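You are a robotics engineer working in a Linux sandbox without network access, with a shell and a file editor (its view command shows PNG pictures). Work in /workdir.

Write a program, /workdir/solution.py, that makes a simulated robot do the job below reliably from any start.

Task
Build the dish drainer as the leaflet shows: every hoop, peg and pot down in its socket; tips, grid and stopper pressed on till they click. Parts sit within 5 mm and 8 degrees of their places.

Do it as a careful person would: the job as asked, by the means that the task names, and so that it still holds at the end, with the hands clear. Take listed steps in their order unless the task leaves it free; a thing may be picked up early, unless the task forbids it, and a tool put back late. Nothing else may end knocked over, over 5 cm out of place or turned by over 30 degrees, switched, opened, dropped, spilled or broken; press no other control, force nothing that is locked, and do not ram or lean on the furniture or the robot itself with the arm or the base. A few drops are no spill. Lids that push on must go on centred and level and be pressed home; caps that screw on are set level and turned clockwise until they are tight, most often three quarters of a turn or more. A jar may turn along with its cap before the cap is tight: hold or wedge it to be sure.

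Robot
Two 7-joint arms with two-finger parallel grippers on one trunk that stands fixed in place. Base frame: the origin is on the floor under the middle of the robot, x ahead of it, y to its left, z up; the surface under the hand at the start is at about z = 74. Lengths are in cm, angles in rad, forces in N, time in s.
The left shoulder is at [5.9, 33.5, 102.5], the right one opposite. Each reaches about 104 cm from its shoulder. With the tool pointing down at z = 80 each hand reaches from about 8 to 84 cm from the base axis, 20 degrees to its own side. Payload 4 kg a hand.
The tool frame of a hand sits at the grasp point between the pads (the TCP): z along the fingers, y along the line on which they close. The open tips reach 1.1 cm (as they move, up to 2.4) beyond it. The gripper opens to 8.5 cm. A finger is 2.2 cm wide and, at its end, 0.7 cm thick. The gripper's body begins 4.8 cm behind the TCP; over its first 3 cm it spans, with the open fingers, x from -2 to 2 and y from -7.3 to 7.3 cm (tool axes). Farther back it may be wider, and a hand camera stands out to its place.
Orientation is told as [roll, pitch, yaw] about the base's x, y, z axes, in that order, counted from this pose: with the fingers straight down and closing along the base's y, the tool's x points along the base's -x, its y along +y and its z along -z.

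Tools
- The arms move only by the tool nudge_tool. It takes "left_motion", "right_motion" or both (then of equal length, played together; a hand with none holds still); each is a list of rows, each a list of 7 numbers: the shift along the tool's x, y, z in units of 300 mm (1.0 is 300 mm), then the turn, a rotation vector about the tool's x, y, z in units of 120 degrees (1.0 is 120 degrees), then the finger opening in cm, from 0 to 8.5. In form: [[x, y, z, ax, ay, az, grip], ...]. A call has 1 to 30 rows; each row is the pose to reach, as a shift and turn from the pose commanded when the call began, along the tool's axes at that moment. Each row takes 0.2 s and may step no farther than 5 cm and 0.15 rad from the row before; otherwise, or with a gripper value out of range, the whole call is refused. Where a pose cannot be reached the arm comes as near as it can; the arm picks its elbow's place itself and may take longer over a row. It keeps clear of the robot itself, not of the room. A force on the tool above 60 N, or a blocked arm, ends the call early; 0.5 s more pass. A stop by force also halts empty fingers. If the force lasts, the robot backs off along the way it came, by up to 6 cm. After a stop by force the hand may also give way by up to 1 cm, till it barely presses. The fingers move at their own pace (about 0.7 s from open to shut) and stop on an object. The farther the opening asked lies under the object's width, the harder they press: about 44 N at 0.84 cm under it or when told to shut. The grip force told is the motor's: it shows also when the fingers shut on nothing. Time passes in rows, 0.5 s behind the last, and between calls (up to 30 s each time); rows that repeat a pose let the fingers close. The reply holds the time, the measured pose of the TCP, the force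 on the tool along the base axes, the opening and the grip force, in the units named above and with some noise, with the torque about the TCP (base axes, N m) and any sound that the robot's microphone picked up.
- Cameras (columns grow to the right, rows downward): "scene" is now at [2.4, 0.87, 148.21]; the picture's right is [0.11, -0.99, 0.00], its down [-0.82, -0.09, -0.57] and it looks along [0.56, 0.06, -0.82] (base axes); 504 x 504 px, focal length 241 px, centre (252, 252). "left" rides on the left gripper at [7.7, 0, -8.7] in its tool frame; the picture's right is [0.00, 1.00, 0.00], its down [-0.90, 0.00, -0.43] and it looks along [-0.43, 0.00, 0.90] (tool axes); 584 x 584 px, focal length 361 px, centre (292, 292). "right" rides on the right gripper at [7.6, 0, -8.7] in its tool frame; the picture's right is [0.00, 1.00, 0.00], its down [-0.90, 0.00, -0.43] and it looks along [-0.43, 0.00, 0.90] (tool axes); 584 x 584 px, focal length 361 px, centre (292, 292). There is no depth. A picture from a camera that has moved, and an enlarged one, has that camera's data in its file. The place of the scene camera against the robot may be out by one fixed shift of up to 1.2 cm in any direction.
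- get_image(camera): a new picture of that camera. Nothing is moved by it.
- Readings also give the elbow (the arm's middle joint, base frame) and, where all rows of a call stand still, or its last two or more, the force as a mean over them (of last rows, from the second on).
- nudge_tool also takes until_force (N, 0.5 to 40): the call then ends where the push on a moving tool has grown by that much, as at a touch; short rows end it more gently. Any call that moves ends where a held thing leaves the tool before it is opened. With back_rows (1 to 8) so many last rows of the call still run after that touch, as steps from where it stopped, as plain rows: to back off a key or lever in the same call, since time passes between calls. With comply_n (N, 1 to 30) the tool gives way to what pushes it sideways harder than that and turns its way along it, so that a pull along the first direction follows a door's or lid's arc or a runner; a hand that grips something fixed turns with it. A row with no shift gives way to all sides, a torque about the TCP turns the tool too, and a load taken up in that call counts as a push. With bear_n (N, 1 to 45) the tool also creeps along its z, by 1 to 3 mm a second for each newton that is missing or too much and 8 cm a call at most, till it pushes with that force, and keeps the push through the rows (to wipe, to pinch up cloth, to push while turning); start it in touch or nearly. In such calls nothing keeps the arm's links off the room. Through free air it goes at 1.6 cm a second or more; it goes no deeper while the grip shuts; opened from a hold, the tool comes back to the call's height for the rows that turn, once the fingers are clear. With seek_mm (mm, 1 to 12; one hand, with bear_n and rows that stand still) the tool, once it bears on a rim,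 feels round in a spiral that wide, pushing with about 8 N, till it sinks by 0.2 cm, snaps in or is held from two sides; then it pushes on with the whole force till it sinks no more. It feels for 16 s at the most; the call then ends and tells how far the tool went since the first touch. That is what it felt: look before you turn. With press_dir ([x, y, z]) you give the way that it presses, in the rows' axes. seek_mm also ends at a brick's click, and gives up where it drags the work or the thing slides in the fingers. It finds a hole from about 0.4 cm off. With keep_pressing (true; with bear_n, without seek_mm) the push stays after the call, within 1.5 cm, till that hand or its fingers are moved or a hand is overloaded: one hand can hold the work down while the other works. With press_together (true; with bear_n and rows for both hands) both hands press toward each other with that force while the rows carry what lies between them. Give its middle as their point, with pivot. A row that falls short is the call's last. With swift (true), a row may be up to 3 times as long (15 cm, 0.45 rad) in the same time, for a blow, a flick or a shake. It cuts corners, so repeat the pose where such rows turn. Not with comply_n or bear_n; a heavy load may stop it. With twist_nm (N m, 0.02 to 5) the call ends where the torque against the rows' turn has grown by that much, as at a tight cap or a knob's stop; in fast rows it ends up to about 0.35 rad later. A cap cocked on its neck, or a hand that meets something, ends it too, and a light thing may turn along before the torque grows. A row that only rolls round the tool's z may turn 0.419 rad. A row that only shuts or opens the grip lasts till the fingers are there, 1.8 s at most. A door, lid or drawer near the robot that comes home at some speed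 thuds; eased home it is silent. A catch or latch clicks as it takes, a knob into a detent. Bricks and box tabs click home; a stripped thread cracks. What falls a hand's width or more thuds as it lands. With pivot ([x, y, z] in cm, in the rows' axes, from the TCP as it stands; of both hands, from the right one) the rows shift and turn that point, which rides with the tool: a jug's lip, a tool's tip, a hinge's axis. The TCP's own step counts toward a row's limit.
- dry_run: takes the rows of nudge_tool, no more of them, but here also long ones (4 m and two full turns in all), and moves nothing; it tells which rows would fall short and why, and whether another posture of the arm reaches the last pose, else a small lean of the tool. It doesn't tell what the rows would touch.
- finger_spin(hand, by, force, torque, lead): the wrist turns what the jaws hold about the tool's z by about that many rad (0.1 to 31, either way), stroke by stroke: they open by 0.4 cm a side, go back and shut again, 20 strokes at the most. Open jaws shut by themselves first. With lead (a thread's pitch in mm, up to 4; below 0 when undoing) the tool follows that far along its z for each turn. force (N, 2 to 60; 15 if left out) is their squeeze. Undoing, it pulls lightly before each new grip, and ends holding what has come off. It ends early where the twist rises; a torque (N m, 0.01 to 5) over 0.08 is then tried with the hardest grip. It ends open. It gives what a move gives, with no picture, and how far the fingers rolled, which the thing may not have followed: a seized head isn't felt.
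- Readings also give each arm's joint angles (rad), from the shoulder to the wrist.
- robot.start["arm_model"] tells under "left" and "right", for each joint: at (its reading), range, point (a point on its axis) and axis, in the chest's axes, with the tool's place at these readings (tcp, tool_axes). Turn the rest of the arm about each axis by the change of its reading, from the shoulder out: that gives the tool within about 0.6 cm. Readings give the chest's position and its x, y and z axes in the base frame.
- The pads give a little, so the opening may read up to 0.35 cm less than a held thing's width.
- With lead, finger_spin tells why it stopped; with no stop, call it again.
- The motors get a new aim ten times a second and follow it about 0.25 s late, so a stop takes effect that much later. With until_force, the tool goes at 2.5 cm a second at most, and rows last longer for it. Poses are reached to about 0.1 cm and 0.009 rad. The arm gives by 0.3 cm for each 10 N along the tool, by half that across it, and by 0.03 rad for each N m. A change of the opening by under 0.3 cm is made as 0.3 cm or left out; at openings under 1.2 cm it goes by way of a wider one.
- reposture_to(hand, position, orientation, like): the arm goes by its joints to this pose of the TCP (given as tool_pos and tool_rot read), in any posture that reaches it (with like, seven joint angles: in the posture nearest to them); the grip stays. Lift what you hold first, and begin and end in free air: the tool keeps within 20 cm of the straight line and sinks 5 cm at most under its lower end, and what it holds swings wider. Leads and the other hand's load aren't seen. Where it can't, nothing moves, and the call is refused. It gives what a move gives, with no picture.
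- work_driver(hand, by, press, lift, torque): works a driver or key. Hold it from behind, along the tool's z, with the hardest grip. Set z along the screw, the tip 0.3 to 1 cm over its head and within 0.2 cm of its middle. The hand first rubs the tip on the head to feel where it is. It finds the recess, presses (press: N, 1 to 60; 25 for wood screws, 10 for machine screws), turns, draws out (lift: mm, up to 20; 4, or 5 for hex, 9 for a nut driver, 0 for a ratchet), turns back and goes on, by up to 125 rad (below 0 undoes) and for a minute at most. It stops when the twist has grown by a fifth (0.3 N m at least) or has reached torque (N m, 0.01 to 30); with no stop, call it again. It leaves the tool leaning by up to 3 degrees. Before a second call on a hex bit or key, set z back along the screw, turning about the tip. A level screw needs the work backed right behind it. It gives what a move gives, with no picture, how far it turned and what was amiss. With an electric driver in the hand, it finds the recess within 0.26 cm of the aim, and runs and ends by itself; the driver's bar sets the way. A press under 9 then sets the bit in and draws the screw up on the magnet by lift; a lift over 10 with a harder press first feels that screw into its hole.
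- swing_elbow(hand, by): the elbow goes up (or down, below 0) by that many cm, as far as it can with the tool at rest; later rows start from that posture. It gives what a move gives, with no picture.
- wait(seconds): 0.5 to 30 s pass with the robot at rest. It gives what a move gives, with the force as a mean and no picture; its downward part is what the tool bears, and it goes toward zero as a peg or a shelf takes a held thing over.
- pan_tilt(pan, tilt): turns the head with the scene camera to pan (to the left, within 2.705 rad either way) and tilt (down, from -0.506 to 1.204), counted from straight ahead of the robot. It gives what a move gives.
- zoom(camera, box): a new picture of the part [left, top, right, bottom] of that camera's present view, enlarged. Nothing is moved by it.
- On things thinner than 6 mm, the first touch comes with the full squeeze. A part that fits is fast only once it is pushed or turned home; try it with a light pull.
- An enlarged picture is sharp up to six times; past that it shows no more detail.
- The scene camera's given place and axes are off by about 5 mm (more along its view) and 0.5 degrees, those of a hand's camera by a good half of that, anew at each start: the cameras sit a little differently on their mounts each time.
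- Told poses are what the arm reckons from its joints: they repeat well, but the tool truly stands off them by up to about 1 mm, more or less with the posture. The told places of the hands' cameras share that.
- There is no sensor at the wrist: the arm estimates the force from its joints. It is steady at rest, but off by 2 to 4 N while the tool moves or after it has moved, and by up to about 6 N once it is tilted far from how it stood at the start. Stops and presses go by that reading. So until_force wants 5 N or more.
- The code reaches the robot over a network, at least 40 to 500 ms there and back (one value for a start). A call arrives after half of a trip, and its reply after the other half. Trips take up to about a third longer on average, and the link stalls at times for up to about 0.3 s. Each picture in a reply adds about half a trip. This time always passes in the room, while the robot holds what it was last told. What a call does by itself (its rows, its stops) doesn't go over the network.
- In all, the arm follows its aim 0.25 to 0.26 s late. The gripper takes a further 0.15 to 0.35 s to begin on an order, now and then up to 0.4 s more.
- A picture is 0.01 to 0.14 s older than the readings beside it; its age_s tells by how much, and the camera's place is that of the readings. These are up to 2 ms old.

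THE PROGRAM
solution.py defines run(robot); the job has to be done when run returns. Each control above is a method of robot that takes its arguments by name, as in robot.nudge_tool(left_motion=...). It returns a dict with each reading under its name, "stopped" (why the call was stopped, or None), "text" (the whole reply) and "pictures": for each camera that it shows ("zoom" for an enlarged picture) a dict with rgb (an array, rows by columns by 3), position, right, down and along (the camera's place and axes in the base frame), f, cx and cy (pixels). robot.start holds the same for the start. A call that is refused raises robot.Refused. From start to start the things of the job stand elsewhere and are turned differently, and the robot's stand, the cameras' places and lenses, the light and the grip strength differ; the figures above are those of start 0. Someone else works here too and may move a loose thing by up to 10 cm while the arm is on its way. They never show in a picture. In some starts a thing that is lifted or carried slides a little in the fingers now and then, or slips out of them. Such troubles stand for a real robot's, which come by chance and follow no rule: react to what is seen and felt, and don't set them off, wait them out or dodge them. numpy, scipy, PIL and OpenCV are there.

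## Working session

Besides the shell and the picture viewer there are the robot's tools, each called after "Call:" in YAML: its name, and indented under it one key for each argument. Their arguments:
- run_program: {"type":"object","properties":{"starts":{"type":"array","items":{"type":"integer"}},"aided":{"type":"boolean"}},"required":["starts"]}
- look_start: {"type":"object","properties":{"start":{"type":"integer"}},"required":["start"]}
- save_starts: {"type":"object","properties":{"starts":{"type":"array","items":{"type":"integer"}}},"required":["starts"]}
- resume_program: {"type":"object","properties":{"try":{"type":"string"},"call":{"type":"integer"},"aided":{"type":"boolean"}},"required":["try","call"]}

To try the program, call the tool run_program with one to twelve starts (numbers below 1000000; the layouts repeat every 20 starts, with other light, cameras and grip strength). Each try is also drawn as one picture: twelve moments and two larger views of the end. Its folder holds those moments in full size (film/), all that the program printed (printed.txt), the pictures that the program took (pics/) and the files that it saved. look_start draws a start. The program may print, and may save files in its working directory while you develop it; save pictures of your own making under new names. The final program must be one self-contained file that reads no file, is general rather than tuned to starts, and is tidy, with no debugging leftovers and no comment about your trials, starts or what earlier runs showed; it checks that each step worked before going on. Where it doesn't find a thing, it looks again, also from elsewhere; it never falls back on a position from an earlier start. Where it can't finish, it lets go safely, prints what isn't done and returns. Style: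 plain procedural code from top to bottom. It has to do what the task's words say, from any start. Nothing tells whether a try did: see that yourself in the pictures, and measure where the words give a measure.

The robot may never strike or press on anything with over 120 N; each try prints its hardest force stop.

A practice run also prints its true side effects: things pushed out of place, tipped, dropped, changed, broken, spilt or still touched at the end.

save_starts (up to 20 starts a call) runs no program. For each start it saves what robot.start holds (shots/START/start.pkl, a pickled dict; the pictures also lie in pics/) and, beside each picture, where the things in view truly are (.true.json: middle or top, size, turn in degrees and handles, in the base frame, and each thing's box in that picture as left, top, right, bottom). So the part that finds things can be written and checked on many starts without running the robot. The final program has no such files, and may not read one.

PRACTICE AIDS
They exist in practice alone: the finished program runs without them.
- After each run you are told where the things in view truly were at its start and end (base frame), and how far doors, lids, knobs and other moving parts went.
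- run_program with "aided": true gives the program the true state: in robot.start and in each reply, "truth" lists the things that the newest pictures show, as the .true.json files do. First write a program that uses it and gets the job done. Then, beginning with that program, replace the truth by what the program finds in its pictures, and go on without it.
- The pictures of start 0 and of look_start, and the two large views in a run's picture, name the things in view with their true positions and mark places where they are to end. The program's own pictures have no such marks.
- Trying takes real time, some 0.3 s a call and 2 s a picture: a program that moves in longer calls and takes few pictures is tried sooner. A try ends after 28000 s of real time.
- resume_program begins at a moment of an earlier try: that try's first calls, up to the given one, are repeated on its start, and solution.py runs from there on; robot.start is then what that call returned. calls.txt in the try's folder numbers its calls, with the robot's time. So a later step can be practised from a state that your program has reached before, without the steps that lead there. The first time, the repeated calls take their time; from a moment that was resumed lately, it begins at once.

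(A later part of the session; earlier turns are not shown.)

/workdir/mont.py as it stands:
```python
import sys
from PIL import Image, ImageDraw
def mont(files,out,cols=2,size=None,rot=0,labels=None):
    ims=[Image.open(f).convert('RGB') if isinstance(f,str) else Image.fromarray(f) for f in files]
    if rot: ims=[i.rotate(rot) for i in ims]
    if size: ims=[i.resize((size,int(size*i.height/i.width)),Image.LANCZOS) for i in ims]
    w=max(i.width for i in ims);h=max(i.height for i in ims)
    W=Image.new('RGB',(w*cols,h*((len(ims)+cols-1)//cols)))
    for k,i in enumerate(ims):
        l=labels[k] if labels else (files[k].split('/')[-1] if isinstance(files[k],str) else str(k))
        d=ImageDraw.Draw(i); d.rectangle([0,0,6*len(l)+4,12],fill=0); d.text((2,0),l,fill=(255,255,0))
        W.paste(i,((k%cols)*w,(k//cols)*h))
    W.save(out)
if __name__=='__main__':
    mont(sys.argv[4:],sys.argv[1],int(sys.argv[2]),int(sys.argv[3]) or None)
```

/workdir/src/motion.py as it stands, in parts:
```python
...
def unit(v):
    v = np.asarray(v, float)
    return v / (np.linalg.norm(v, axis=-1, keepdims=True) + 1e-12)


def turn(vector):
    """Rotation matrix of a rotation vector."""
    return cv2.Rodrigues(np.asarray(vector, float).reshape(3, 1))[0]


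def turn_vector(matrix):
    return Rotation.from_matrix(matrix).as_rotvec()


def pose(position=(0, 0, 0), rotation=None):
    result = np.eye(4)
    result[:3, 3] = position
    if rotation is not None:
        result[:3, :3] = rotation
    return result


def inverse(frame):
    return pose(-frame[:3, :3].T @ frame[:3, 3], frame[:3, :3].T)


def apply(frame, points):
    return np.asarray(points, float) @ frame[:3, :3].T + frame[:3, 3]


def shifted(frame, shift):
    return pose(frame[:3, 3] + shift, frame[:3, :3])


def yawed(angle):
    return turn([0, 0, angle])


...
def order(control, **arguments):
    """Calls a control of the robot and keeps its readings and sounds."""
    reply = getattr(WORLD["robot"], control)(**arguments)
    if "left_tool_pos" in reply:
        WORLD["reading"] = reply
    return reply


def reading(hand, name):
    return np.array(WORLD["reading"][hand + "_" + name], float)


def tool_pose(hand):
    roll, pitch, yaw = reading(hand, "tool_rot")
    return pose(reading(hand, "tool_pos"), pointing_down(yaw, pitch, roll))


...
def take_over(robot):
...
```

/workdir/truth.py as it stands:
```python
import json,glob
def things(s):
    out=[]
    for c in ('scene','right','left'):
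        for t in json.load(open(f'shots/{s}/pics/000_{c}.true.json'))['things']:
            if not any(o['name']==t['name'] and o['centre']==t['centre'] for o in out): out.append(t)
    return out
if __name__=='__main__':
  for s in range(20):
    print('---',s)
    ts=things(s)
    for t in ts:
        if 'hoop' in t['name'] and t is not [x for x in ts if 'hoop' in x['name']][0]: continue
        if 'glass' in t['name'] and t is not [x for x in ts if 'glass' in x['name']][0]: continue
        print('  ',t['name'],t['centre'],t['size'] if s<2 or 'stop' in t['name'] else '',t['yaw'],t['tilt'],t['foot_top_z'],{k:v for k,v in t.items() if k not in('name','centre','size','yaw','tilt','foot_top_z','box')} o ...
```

View /workdir/v/a.png

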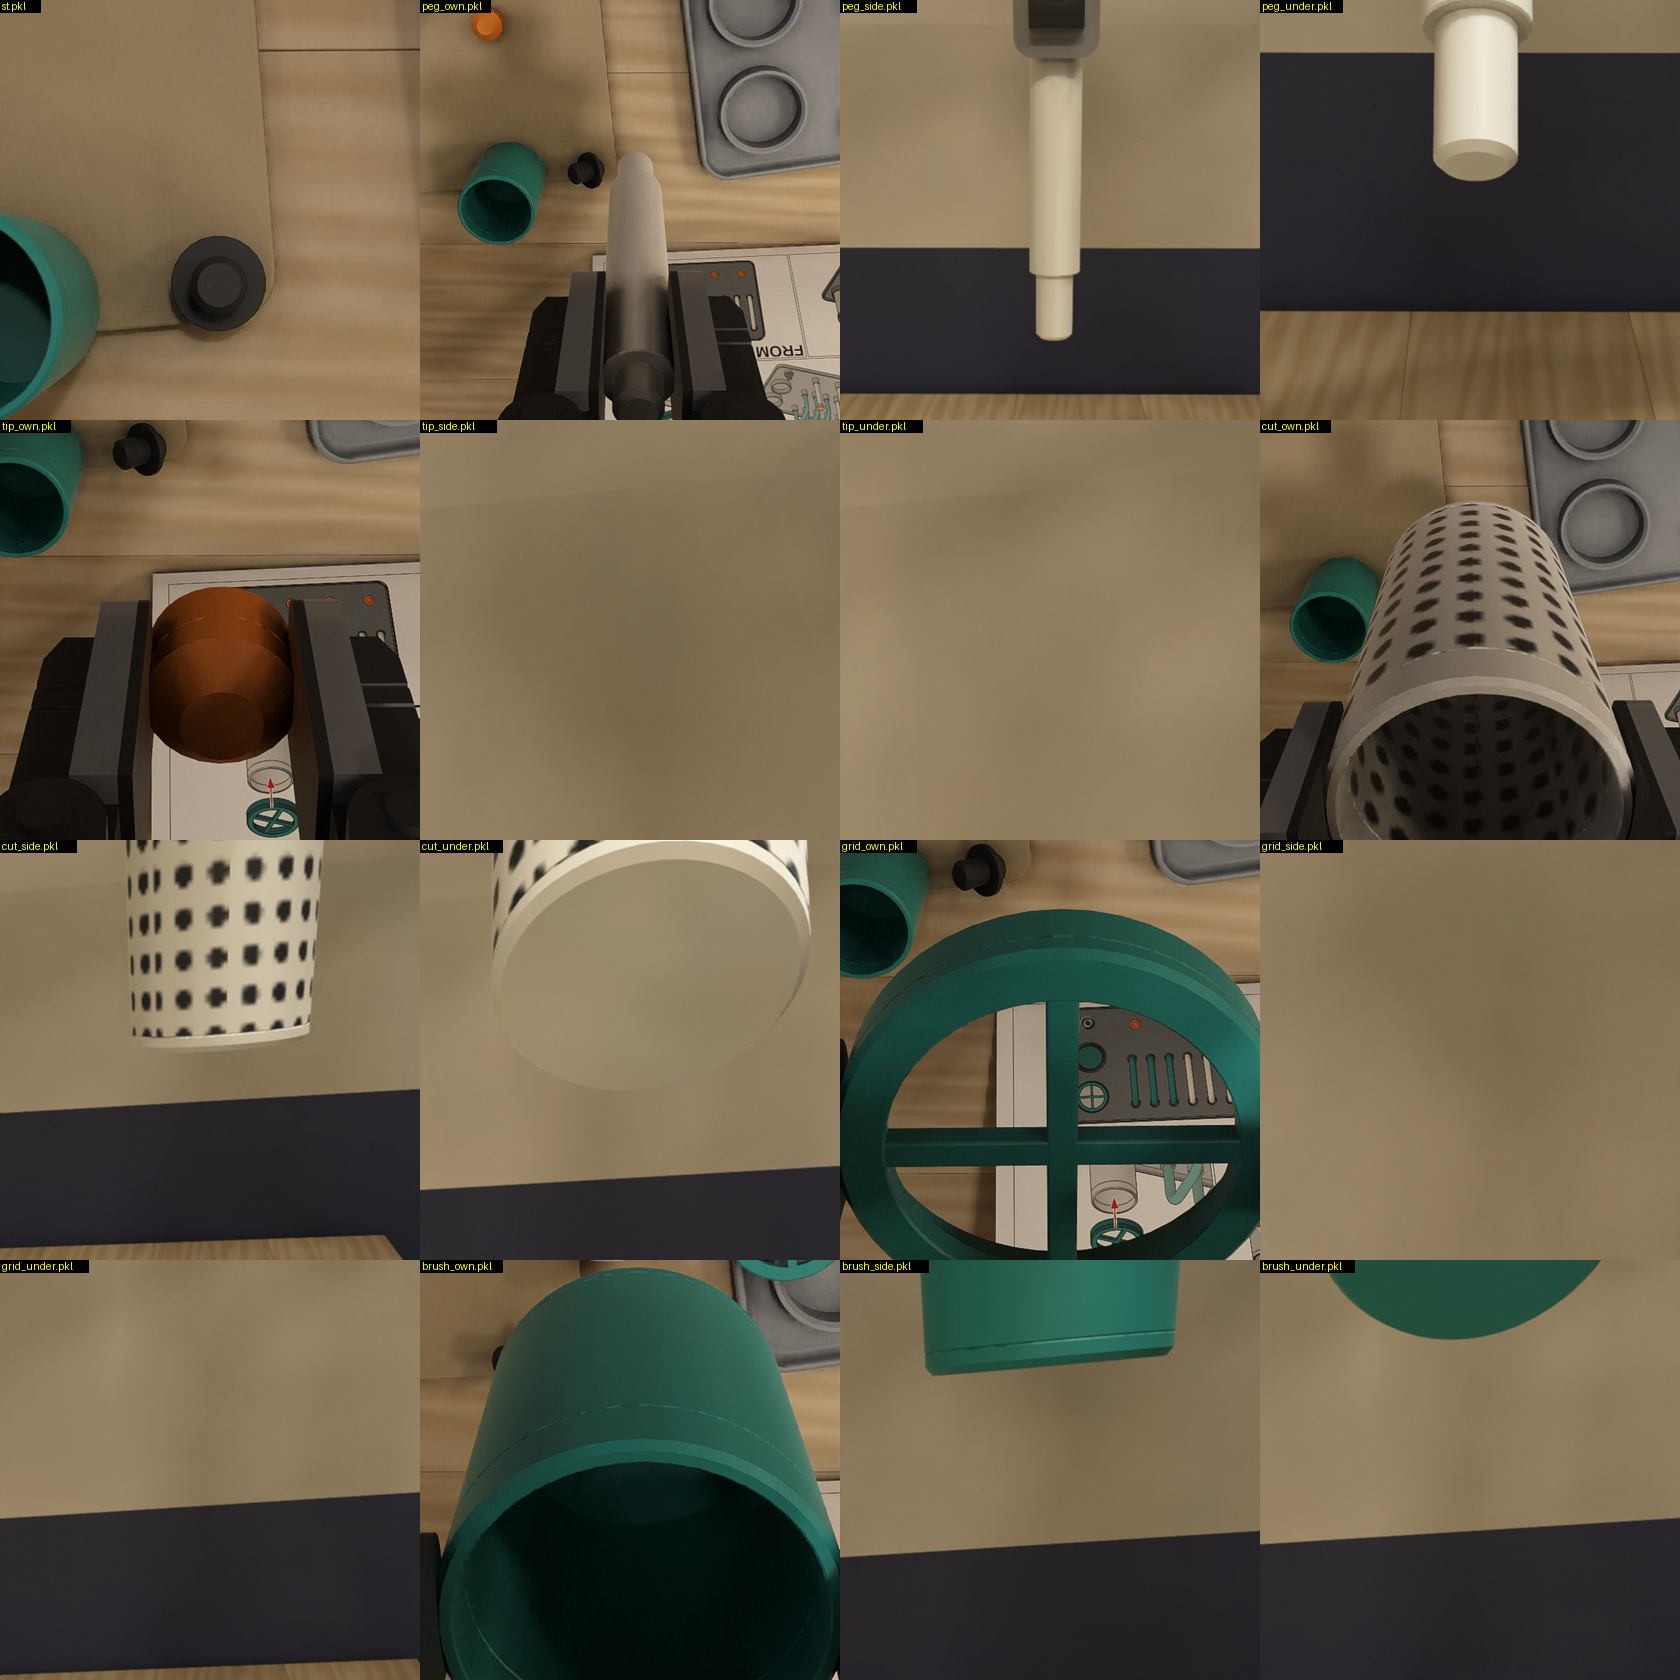

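```bash
cd /workdir
cat > src/sight.py <<'E'


# ---------------------------------------------------------------- pictures

def develop(camera, raw):
    """A picture with its camera's told pose and the robot's state at that moment."""
    axes = np.array([raw["right"], raw["down"], raw["along"]], float).T
    picture = dict(camera=camera, f=raw["f"], centre=np.array([raw["cx"], raw["cy"]], float),
                   told=pose(raw["position"], Rotation.from_matrix(axes).as_matrix()),
                   rgb=np.asarray(raw["rgb"], np.uint8), size=len(raw["rgb"]),
                   tools={hand: tool_pose(hand) for hand in SIDE},
                   joints={hand: reading(hand, "joint angles") for hand in SIDE},
                   openings={hand: float(reading(hand, "opening")) for hand in SIDE})
    red, green, blue = np.log(cv2.GaussianBlur(picture["rgb"].astype(np.float32), (0, 0), 0.8) + 8).transpose(2, 0, 1)
    picture["tone"] = np.dstack([(red + green + blue) / 3, red - green, green - blue])
    return picture


def eye(picture):
    return picture["told"] @ WORLD["mount"][picture["camera"]]


def project(picture, points, frame=None):
    local = apply(inverse(eye(picture) if frame is None else frame), points)
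    return picture["centre"] + picture["f"] * local[..., :2] / np.maximum(local[..., 2:], 0.5)


def on_level(picture, pixels, height):
    """Where the rays through these pixels meet a level plane."""
    frame = eye(picture)
    flat = (np.asarray(pixels, float) - picture["centre"]) / picture["f"]
    rays = np.concatenate([flat, np.ones_like(flat[..., :1])], -1) @ frame[:3, :3].T
    return frame[:3, 3] + rays * (height - frame[2, 3]) / np.minimum(rays[..., 2:], -0.05)


def in_frame(picture, pixels, margin=2):
    return ((pixels > margin) & (pixels < picture["size"] - margin)).all(-1)


def sample(image, pixels):
    grid = (np.asarray(pixels) - 0.5).astype(np.float32)
    flat = grid.reshape(-1, 2)
    padded = np.pad(flat, ((0, -len(flat) % 1024), (0, 0))).reshape(-1, 1024, 2)
    values = cv2.remap(image, padded, None, cv2.INTER_LINEAR, borderMode=cv2.BORDER_REPLICATE)
    return values.reshape(-1, *image.shape[2:])[:len(flat)].reshape(grid.shape[:-1] + image.shape[2:])


def level_grid(xs, ys, height):
    return np.stack(np.broadcast_arrays(xs[:, None], ys[None, :], height), -1).astype(float)


def snapshot(camera, points=None):
    """A new picture; enlarged round the given points, if there are any."""
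    raw = WORLD["robot"].start["pictures"][camera]
    if points is not None:
        size = len(raw["rgb"])
        told = WORLD["scene_pose"] if camera == "scene" else tool_pose(camera) @ WORLD["camera_place"][camera]
        view = dict(centre=np.array([raw["cx"], raw["cy"]]), f=raw["f"])
        pixels = np.clip(project(view, points, told @ WORLD["mount"][camera]), 0, size)
        low, high = pixels.min(0), pixels.max(0)
        half = np.clip((high - low).max() / 2, size / 12, size / 2)
        if half < 0.45 * size:
            middle = np.clip((low + high) / 2, half, size - half)
            reply = order("zoom", camera=camera, box=[*map(float, middle - half), *map(float, middle + half)])
            return keep(develop(camera, reply["pictures"]["zoom"]), reply)
    reply = order("get_image", camera=camera)
    return keep(develop(camera, reply["pictures"][camera]), reply)


def box_round(centre, half):
    return np.asarray(centre, float) + CUBE * half


def viewing_pose(hand, point, distance, rotation, row=-0.25):
    """The tool pose that shows the point above the fingers in the hand's picture."""
    place = WORLD["camera_place"][hand]
    ray = unit(rotation @ place[:3, :3] @ [0, row, 1])
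    return pose(np.asarray(point) - distance * ray - rotation @ place[:3, 3], rotation)


def set_up_cameras():
    pictures = {camera: develop(camera, raw) for camera, raw in WORLD["robot"].start["pictures"].items()}
    WORLD["mount"] = {camera: np.eye(4) for camera in pictures}
    WORLD["camera_place"] = {hand: inverse(tool_pose(hand)) @ pictures[hand]["told"] for hand in SIDE}
    WORLD["scene_pose"] = pictures["scene"]["told"]


# ---------------------------------------------------------------- the base

def find_base_roughly(picture):
    """The pose of the grey tray on the warmer table, up to a half turn."""
    cell = 0.5
    xs, ys = np.arange(0, 110, cell), np.arange(-60, 70, cell)
    pixels = project(picture, level_grid(xs, ys, TABLE + 1.2))
    warmth = sample(picture["tone"], pixels)[..., 1:].sum(-1)
    wood = np.percentile(warmth[60:160, 40:-40], 70)
    greyness = (np.clip((wood - warmth) / 0.2, 0, 2) - 1).astype(np.float32) * in_frame(picture, pixels)
    span = np.arange(-48, 49) * cell
    best = (-np.inf, None)
    for angle in np.radians(np.arange(0, 180, 3)):
        local = np.abs(level_grid(span, span, 0) @ yawed(angle))[..., :2] - BASE_HALF
        edge = local.max(-1)
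        inner, outer = (edge < 0) & (edge > -2.5), (edge > 0.5) & (edge < 2.5)
        kernel = inner / inner.sum() - outer / outer.sum() + 0.5 * (edge < 0) / (edge < 0).sum()
        score = cv2.filter2D(greyness, -1, kernel.astype(np.float32), borderType=cv2.BORDER_CONSTANT)
        i, j = np.unravel_index(score.argmax(), score.shape)
        if score[i, j] > best[0]:
            best = (score[i, j], pose([xs[i], ys[j], TABLE], yawed(angle)))
    return best[1] if best[0] > 1.0 else None


def ring_response(picture, base, socket, reach, cell):
    """How well a socket's bright top ring fits at each place within reach of where it should be."""
    centre, inner, outer = SOCKETS[socket]
    span = np.arange(-round((outer + 0.2) / cell), round((outer + 0.2) / cell) + 1) * cell
    wide = np.arange(-(len(span) // 2 + round(reach / cell)), len(span) // 2 + round(reach / cell) + 1) * cell
    pixels = project(picture, apply(base, level_grid(wide, wide, 0) + centre))
    patch = cv2.GaussianBlur(sample(picture["tone"][..., 0].copy(), pixels), (0, 0), 0.8)
    slopes = np.array(np.gradient(patch, cell))
    slopes = slopes / (np.hypot(*slopes) + 0.8) * in_frame(picture, pixels)
    offsets = level_grid(span, span, 0)[..., :2]
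    radius = np.linalg.norm(offsets, axis=-1) + 1e-9
    profile = np.exp(-(radius - inner) ** 2 / 0.005) / inner - np.exp(-(radius - outer) ** 2 / 0.005) / outer
    profile /= np.abs(profile).sum()
    return sum(cv2.matchTemplate(slopes[k].astype(np.float32), (profile * offsets[..., k] / radius).astype(np.float32),
                                 cv2.TM_CCORR) for k in (0, 1))


def socket_marks(picture, base, sockets, reach=0.5, swing=0.0):
    """Finds the sockets near where the base's pose puts them. Returns (score, {socket: pixel})."""
    cell = 0.05
    if not sockets:
        return 0.0, {}
    slack = int(np.ceil(swing * 17 / cell)) + 5
    steps = round(reach / cell)
    maps = [ring_response(picture, base, socket, (steps + slack) * cell, cell) for socket in sockets]
    widened = [cv2.dilate(cv2.GaussianBlur(m, (0, 0), 1.0), np.ones((5, 5))) for m in maps]
    centres = np.array([SOCKETS[socket][0] for socket in sockets])
    best = (-np.inf, None)
    for angle in np.linspace(-swing, swing, 2 * int(swing / 0.008) + 1):
        corners = np.round((centres @ yawed(angle).T - centres)[:, :2] / cell).astype(int) + slack
        total = sum(m[i:i + 2 * steps + 1, j:j + 2 * steps + 1] for m, (i, j) in zip(widened, corners))
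        if total.max() > best[0]:
            best = (total.max(), corners + np.unravel_index(total.argmax(), total.shape))
    marks = {}
    for socket, centre, response, (i, j) in zip(sockets, centres, maps, best[1]):
        window = response[i - 4:i + 5, j - 4:j + 5]
        di, dj = np.unravel_index(window.argmax(), window.shape)
        i, j = i + di - 4, j + dj - 4
        if response[i, j] > 0.2:
            peak = np.array([i + vertex(*response[i - 1:i + 2, j]), j + vertex(*response[i, j - 1:j + 2])])
            marks[socket] = project(picture, apply(base, centre + [*(peak - steps - slack) * cell, 0]))
    return best[0] / len(sockets), marks


def vertex(before, peak, after):
    """Offset of the top of a parabola through three equally spaced values."""
    return np.clip((before - after) / (2 * np.minimum(before - 2 * peak + after, -1e-9)), -1, 1)


def socket_misses(picture, marks, base, frame):
    """Sideways misses of the marks, in cm at the sockets."""
    points = apply(base, [SOCKETS[socket][0] for socket in marks])
    scale = np.linalg.norm(points - frame[:3, 3], axis=1, keepdims=True) / picture["f"]
    return ((project(picture, points, frame) - np.array(list(marks.values()))) * scale).ravel()


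def slid(base, change):
    return pose(base[:3, 3] + [change[0], change[1], 0], yawed(change[2]) @ base[:3, :3])


def fit_base(picture, marks, base):
    """The base's pose on the table that explains the marks."""
    def misses(change):
        return np.r_[socket_misses(picture, marks, slid(base, change), eye(picture)) / 0.04, change / [3, 3, 0.02]]
    return slid(base, least_squares(misses, np.zeros(3), loss="soft_l1").x)


def calibrate(sightings, base):
    """Fits the cameras' mounts and the base's pose to the sockets seen from several poses."""
    cameras = sorted({picture["camera"] for picture, _ in sightings})

    def unpack(values):
        mounts = values[3:3 + 6 * len(cameras)].reshape(-1, 6)
        return slid(base, values[:3]), dict(zip(cameras, mounts)), values[3 + 6 * len(cameras):].reshape(-1, 3)

    def misses(values):
        moved, mounts, sags = unpack(values)
        result = [sags.ravel() / 0.06]
        for camera, mount in mounts.items():
            result.append(mount / ([1.2] * 3 + [0.012] * 3 if camera == "scene" else [0.25, 0.25, 0.5] + [0.005] * 3))
        for (picture, marks), sag in zip(sightings, sags):
            mount = mounts[picture["camera"]]
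            frame = shifted(picture["told"] @ pose(mount[:3], turn(mount[3:])), sag)
            result.append(socket_misses(picture, marks, moved, frame) / 0.025)
        return np.concatenate(result)

    start = np.zeros(3 + 6 * len(cameras) + 3 * len(sightings))
    start = least_squares(misses, start, x_scale="jac").x
    fit = least_squares(misses, start, loss="soft_l1", x_scale="jac")
    base, mounts, sags = unpack(fit.x)
    WORLD["mount"].update({camera: pose(mount[:3], turn(mount[3:])) for camera, mount in mounts.items()})
    note("calibration", np.median(np.abs(fit.fun)), {c: (m * [1, 1, 1, 1000, 1000, 1000]).round(2) for c, m in mounts.items()}, np.abs(sags).max())
    return base
E
cat > src/head.py <<'E'
"""Builds the dish drainer in the order of its leaflet. Lengths are in cm, angles in rad, forces in N."""

import itertools

import cv2
import numpy as np
from scipy.optimize import least_squares
from scipy.spatial.transform import Rotation

WORLD = {}
SIDE = {"left": 1, "right": -1}
TABLE = 74.0
FINGERS_DOWN = np.diag([-1.0, 1.0, -1.0])
CUBE = np.array(list(itertools.product((-1.0, 1.0), repeat=3)))
JOINT_MARGIN = 0.05

# The base, with x towards its pot rings. A socket is (middle of its top, inner and outer radius of its top).
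BASE_HALF = np.array([16.5, 12.0])
BASE_FLOOR = 0.7
SOCKETS = {("hoop", k, side): (np.array([-13.8 + 3.5 * k, 4.0 + 4.5 * side, 2.6]), 0.66, 0.87)
           for k in range(6) for side in (-1, 1)}
SOCKETS.update({("peg", k): (np.array([-12.5 + 7.5 * k, -7.8, 2.6]), 0.79, 1.015) for k in range(3)})
SOCKETS[("drain",)] = (np.array([11.7, -8.5, 1.63]), 1.02, 1.35)
SOCKETS[("ring", 0)] = (np.array([11.7, 6.8, 2.37]), 2.88, 3.14)
SOCKETS[("ring", 1)] = (np.array([11.7, -1.2, 2.37]), 2.88, 3.14)
E
cat > src/debug.py <<'E'


import pickle, os, sys
np.set_printoptions(suppress=True, linewidth=200, precision=2)
LOG = sys.stdout if os.environ.get('OFFLINE') else open('log.txt', 'w')
COUNT = [0]
def note(*a):
    print(*a, file=LOG); LOG.flush()
def trace(hand, goal, r, options):
    t = tool_pose(hand)
    extra = [l[:60] for l in r['text'].split('\n') if not l.startswith(('left_', 'right_', 'chest', 'head', 'time', 'left joints', 'right joints', 'stop'))]
    note(' .', r['time_s'], hand[0], t[:3, 3], 'e', t[:3, 3] - goal[:3, 3], (turn_vector(t[:3, :3] @ goal[:3, :3].T) * 1000).round(), 'F', r[hand + '_ft_force'], 'op', r[hand + '_opening'], 'q', reading(hand, 'joint angles'), options or '', (r['stopped'] or '')[11:75], extra or '')
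def keep(picture, reply):
    COUNT[0] += 1
    picture['n'] = COUNT[0]
    picture['truth'] = reply.get('truth')
    pickle.dump({k: v for k, v in picture.items() if k != 'tone'}, open('p%03d.pkl' % COUNT[0], 'wb'))
    return picture
E
cat > off.py <<'E'
import os,pickle,glob,sys,time
os.environ['OFFLINE']='1'
for f in 'head motion sight parts plan job debug'.split():
    if os.path.exists(f'/workdir/src/{f}.py'): exec(compile(open(f'/workdir/src/{f}.py').read(),f'/workdir/src/{f}.py','exec'))
from mont import mont
import truth
def fake(s):
    class R: start=pickle.load(open(f'shots/{s%20}/start.pkl','rb'))
    take_over(R); set_up_cameras(); return R
def load(f):
    p=pickle.load(open(f,'rb'))
    r,g,b=np.log(cv2.GaussianBlur(p['rgb'].astype(np.float32),(0,0),0.8)+8).transpose(2,0,1); p['tone']=np.dstack([(r+g+b)/3,r-g,g-b]); return p
E
cat > t5.py <<'E'
exec(open('off.py').read())
for s in range(20):
    R=fake(s); p=develop('scene',R.start['pictures']['scene']); t0=time.time(); b=find_base_roughly(p); t=truth.things(s)[0]
    print(s,b[:2,3]-t['centre'][:2],round((np.degrees(np.arctan2(b[1,0],b[0,0]))-t['yaw']+90)%180-90),end=' | ')
fake(0); S=[]
def old(f,cam): return develop(cam,pickle.load(open(f'runs/005_start0/{f}.pkl','rb'))[0])
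b=find_base_roughly(old('scene','scene')); p=old('scene_base','scene'); t0=time.time()
res=[(socket_marks(p,b@pose(rotation=yawed(a)),list(SOCKETS),1.5,0.06),a) for a in (0,np.pi)]; print([(r[0][0],len(r[0][1])) for r in res],time.time()-t0)
(sc,m),a=max(res,key=lambda r:r[0][0]); b=fit_base(p,m,b@pose(rotation=yawed(a))); S.append((p,m))
for h in SIDE:
    for k in range(3):
        p=old(f'cal_{h}{k}',h); sc,m=socket_marks(p,b,list(SOCKETS),3,0.04); print(sc,len(m)); S.append((p,m))
t0=time.time(); b=calibrate(S,b); print(b[:3,3],np.degrees(np.arctan2(b[1,0],b[0,0])),time.time()-t0)
E
python3 t5.py
```

```text
0 [ 1.1 -0.5] 0 | 1 [0.1 1.6] -1 | 2 [-1.8  1.5] -3 | 3 [ 0.2 -0.2] 1 | 4 [-1.1 -0.4] 1 | 5 [-0.7 -1.1] 0 | 6 [-1.6  0.1] -2 | 7 [ 2.3 -1.2] -2 | 8 [-0.9 -0.5] -1 | 9 [-1.  -1.6] 0 | 10 [-1.3 -0.3] 0 | 11 [ 0.1 -1.1] 1 | 12 [-1.1  0.2] 3 | 13 [-2.1 -0.2] 1 | 14 [-0.4  0.6] 1 | 15 [-0.5 -0.2] -2 | 16 [-0.2 -0.5] 2 | 17 [ 0.4 -1.2] -1 | 18 [-0.4  1.1] -1 | 19 [ 0.2 -1.2] 1 | [(np.float32(0.095231496), 3), (np.float32(0.43047842), 18)] 0.09730911254882812
0.3063985 17
0.30656207 16
0.3398235 18
0.49549633 18
0.49576125 18
0.49852583 18
calibration 0.25975954218708924 {'left': array([-0.04,  0.35, -0.69,  2.24,  1.04, -1.49]), 'right': array([-0.03,  0.11, -0.  , -1.39,  0.82, -0.14]), 'scene': array([-0.31,  0.83,  0.65,  0.62, -1.56,  0.93])} 0.1260742332527338
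[50.9  11.03 74.  ] -89.28079692623783 0.22284936904907227
```

```bash
cd /workdir; ls; ls src runs; wc src/*
```

```text
exp.py
log.txt
mont.py
obs.pkl
off.py
pics
runs
shots
solution.py
src
start0
t1.py
t2.py
t3.py
t4.py
t5.py
truth.py
v
xhead.py
xlib.py
runs:
002_start0
003_start0
004_start0
005_start0
006_start4

src:
debug.py
head.py
motion.py
sight.py
   18   119   958 src/debug.py
   25   156  1030 src/head.py
  154   634  5578 src/motion.py
  204  1244 10500 src/sight.py
  401  2153 18066 total
```

```bash
cd /workdir; cat src/head.py src/motion.py src/debug.py
```

```text
"""Builds the dish drainer in the order of its leaflet. Lengths are in cm, angles in rad, forces in N."""

import itertools

import cv2
import numpy as np
from scipy.optimize import least_squares
from scipy.spatial.transform import Rotation

WORLD = {}
SIDE = {"left": 1, "right": -1}
TABLE = 74.0
FINGERS_DOWN = np.diag([-1.0, 1.0, -1.0])
CUBE = np.array(list(itertools.product((-1.0, 1.0), repeat=3)))
JOINT_MARGIN = 0.05

# The base, with x towards its pot rings. A socket is (middle of its top, inner and outer radius of its top).
BASE_HALF = np.array([16.5, 12.0])
BASE_FLOOR = 0.7
SOCKETS = {("hoop", k, side): (np.array([-13.8 + 3.5 * k, 4.0 + 4.5 * side, 2.6]), 0.66, 0.87)
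           for k in range(6) for side in (-1, 1)}
SOCKETS.update({("peg", k): (np.array([-12.5 + 7.5 * k, -7.8, 2.6]), 0.79, 1.015) for k in range(3)})
SOCKETS[("drain",)] = (np.array([11.7, -8.5, 1.63]), 1.02, 1.35)
SOCKETS[("ring", 0)] = (np.array([11.7, 6.8, 2.37]), 2.88, 3.14)
SOCKETS[("ring", 1)] = (np.array([11.7, -1.2, 2.37]), 2.88, 3.14)


# ---------------------------------------------------------------- geometry

def unit(v):
    v = np.asarray(v, float)
    return v / (np.linalg.norm(v, axis=-1, keepdims=True) + 1e-12)


def turn(vector):
    """Rotation matrix of a rotation vector."""
    return cv2.Rodrigues(np.asarray(vector, float).reshape(3, 1))[0]


def turn_vector(matrix):
    return Rotation.from_matrix(matrix).as_rotvec()


def pose(position=(0, 0, 0), rotation=None):
    result = np.eye(4)
    result[:3, 3] = position
    if rotation is not None:
        result[:3, :3] = rotation
    return result


def inverse(frame):
    return pose(-frame[:3, :3].T @ frame[:3, 3], frame[:3, :3].T)


def apply(frame, points):
    return np.asarray(points, float) @ frame[:3, :3].T + frame[:3, 3]


def shifted(frame, shift):
    return pose(frame[:3, 3] + shift, frame[:3, :3])


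def yawed(angle):
    return turn([0, 0, angle])


def pointing_down(yaw, pitch=0.0, roll=0.0):
    return Rotation.from_euler("xyz", [roll, pitch, yaw]).as_matrix() @ FINGERS_DOWN


def gap_between(a, b):
    """Distance and angle between two poses."""
    cosine = (np.trace(a[:3, :3].T @ b[:3, :3]) - 1) / 2
    return np.linalg.norm(a[:3, 3] - b[:3, 3]), np.arccos(np.clip(cosine, -1, 1))


def blend(a, b, share):
    spin = turn_vector(a[:3, :3].T @ b[:3, :3])
    return pose(a[:3, 3] + share * (b[:3, 3] - a[:3, 3]), a[:3, :3] @ turn(share * spin))


def subdivide(start, waypoints, step, angle):
    poses = []
    for goal in waypoints:
        distance, swing = gap_between(start, goal)
        count = max(1, int(np.ceil(max(distance / step, swing / angle))))
        poses += [blend(start, goal, k / count) for k in range(1, count + 1)]
        start = goal
    return poses


# ---------------------------------------------------------------- arms

def order(control, **arguments):
    """Calls a control of the robot and keeps its readings and sounds."""
    reply = getattr(WORLD["robot"], control)(**arguments)
    if "left_tool_pos" in reply:
        WORLD["reading"] = reply
    return reply


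def reading(hand, name):
    return np.array(WORLD["reading"][hand + "_" + name], float)


def tool_pose(hand):
    roll, pitch, yaw = reading(hand, "tool_rot")
    return pose(reading(hand, "tool_pos"), pointing_down(yaw, pitch, roll))


def arm_pose(hand, joints):
    """The tool's pose, and each joint's point and axis, at these joint angles."""
    model = WORLD["arms"][hand]
    rotation, shift = np.eye(3), WORLD["chest"].copy()
    points, axes = np.empty((7, 3)), np.empty((7, 3))
    for k in range(7):
        point, axis = model["point"][k], model["axis"][k]
        points[k], axes[k] = rotation @ point + shift, rotation @ axis
        rotation = rotation @ turn(axis * (joints[k] - model["at"][k]))
        shift = points[k] - rotation @ point
    return pose(rotation @ model["tcp"] + shift, rotation @ model["tool_axes"].T), points, axes


def solve_arm(hand, goal, joints, rounds=12):
    """Joint angles near the given ones that reach the goal with a high elbow, or None."""
    low, high = WORLD["arms"][hand]["range"].T
    joints = np.array(joints, float)
    for count in range(rounds):
        tool, points, axes = arm_pose(hand, joints)
        miss = np.r_[(goal[:3, 3] - tool[:3, 3]) / 40,
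                     cv2.Rodrigues(goal[:3, :3] @ tool[:3, :3].T)[0].ravel()]
        if count and np.linalg.norm(miss) < 0.003:
            return joints
        jacobian = np.vstack([np.cross(axes, tool[:3, 3] - points).T / 40, axes.T])
        solver = jacobian.T @ np.linalg.inv(jacobian @ jacobian.T + 0.002 * np.eye(6))
        step = solver @ miss
        if count == 0:
            lift = np.r_[np.cross(axes[:3], points[3] - points[:3])[:, 2] / 40, np.zeros(4)]
            step += lift - solver @ (jacobian @ lift)
        step *= min(1, 0.4 / (np.abs(step).max() + 1e-9))
        joints = np.clip(joints + step, low + JOINT_MARGIN, high - JOINT_MARGIN)
    return None


def move(hand, waypoints, opening=None, step=4.0, rest=0, **options):
    """Takes the tool through the waypoints. Returns the last reply."""
    if opening is not None:
        WORLD["opening"][hand] = float(np.clip(opening, 0, 8.5))
    poses = subdivide(WORLD["aim"][hand], waypoints, step, 0.14)
    poses += poses[-1:] * rest
    while poses:
        batch, poses = poses[:30], poses[30:]
        origin = inverse(WORLD["aim"][hand])
        rows = [[*(local[:3, 3] / 30), *(turn_vector(local[:3, :3]) / np.radians(120)),
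                 WORLD["opening"][hand]] for local in (origin @ goal for goal in batch)]
        reply = order("nudge_tool", **{hand + "_motion": np.array(rows).tolist()}, **options)
        distance, swing = gap_between(batch[-1], tool_pose(hand))
        trace(hand, batch[-1], reply, options)
        if reply["stopped"] or distance > 0.4 or swing > 0.03 or "bear_n" in options:
            WORLD["aim"][hand] = tool_pose(hand)
            break
        WORLD["aim"][hand] = blend(batch[-1], tool_pose(hand), 0.25)
    return reply


def set_fingers(hand, opening):
    move(hand, [WORLD["aim"][hand]], opening, rest=1)
    return float(reading(hand, "opening"))


def take_over(robot):
    start = robot.start
    WORLD.clear()
    WORLD.update(robot=robot, reading=start, chest=np.array(start["chest position"], float))
    WORLD["arms"] = {hand: {key: np.array(value, float) for key, value in start["arm_model"][hand].items()}
                     for hand in SIDE}
    WORLD["aim"] = {hand: tool_pose(hand) for hand in SIDE}
    WORLD["opening"] = {hand: 8.5 for hand in SIDE}


import pickle, os, sys
np.set_printoptions(suppress=True, linewidth=200, precision=2)
LOG = sys.stdout if os.environ.get('OFFLINE') else open('log.txt', 'w')
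COUNT = [0]
def note(*a):
    print(*a, file=LOG); LOG.flush()
def trace(hand, goal, r, options):
    t = tool_pose(hand)
    extra = [l[:60] for l in r['text'].split('\n') if not l.startswith(('left_', 'right_', 'chest', 'head', 'time', 'left joints', 'right joints', 'stop'))]
    note(' .', r['time_s'], hand[0], t[:3, 3], 'e', t[:3, 3] - goal[:3, 3], (turn_vector(t[:3, :3] @ goal[:3, :3].T) * 1000).round(), 'F', r[hand + '_ft_force'], 'op', r[hand + '_opening'], 'q', reading(hand, 'joint angles'), options or '', (r['stopped'] or '')[11:75], extra or '')
def keep(picture, reply):
    COUNT[0] += 1
    picture['n'] = COUNT[0]
    picture['truth'] = reply.get('truth')
    pickle.dump({k: v for k, v in picture.items() if k != 'tone'}, open('p%03d.pkl' % COUNT[0], 'wb'))
    return picture
```

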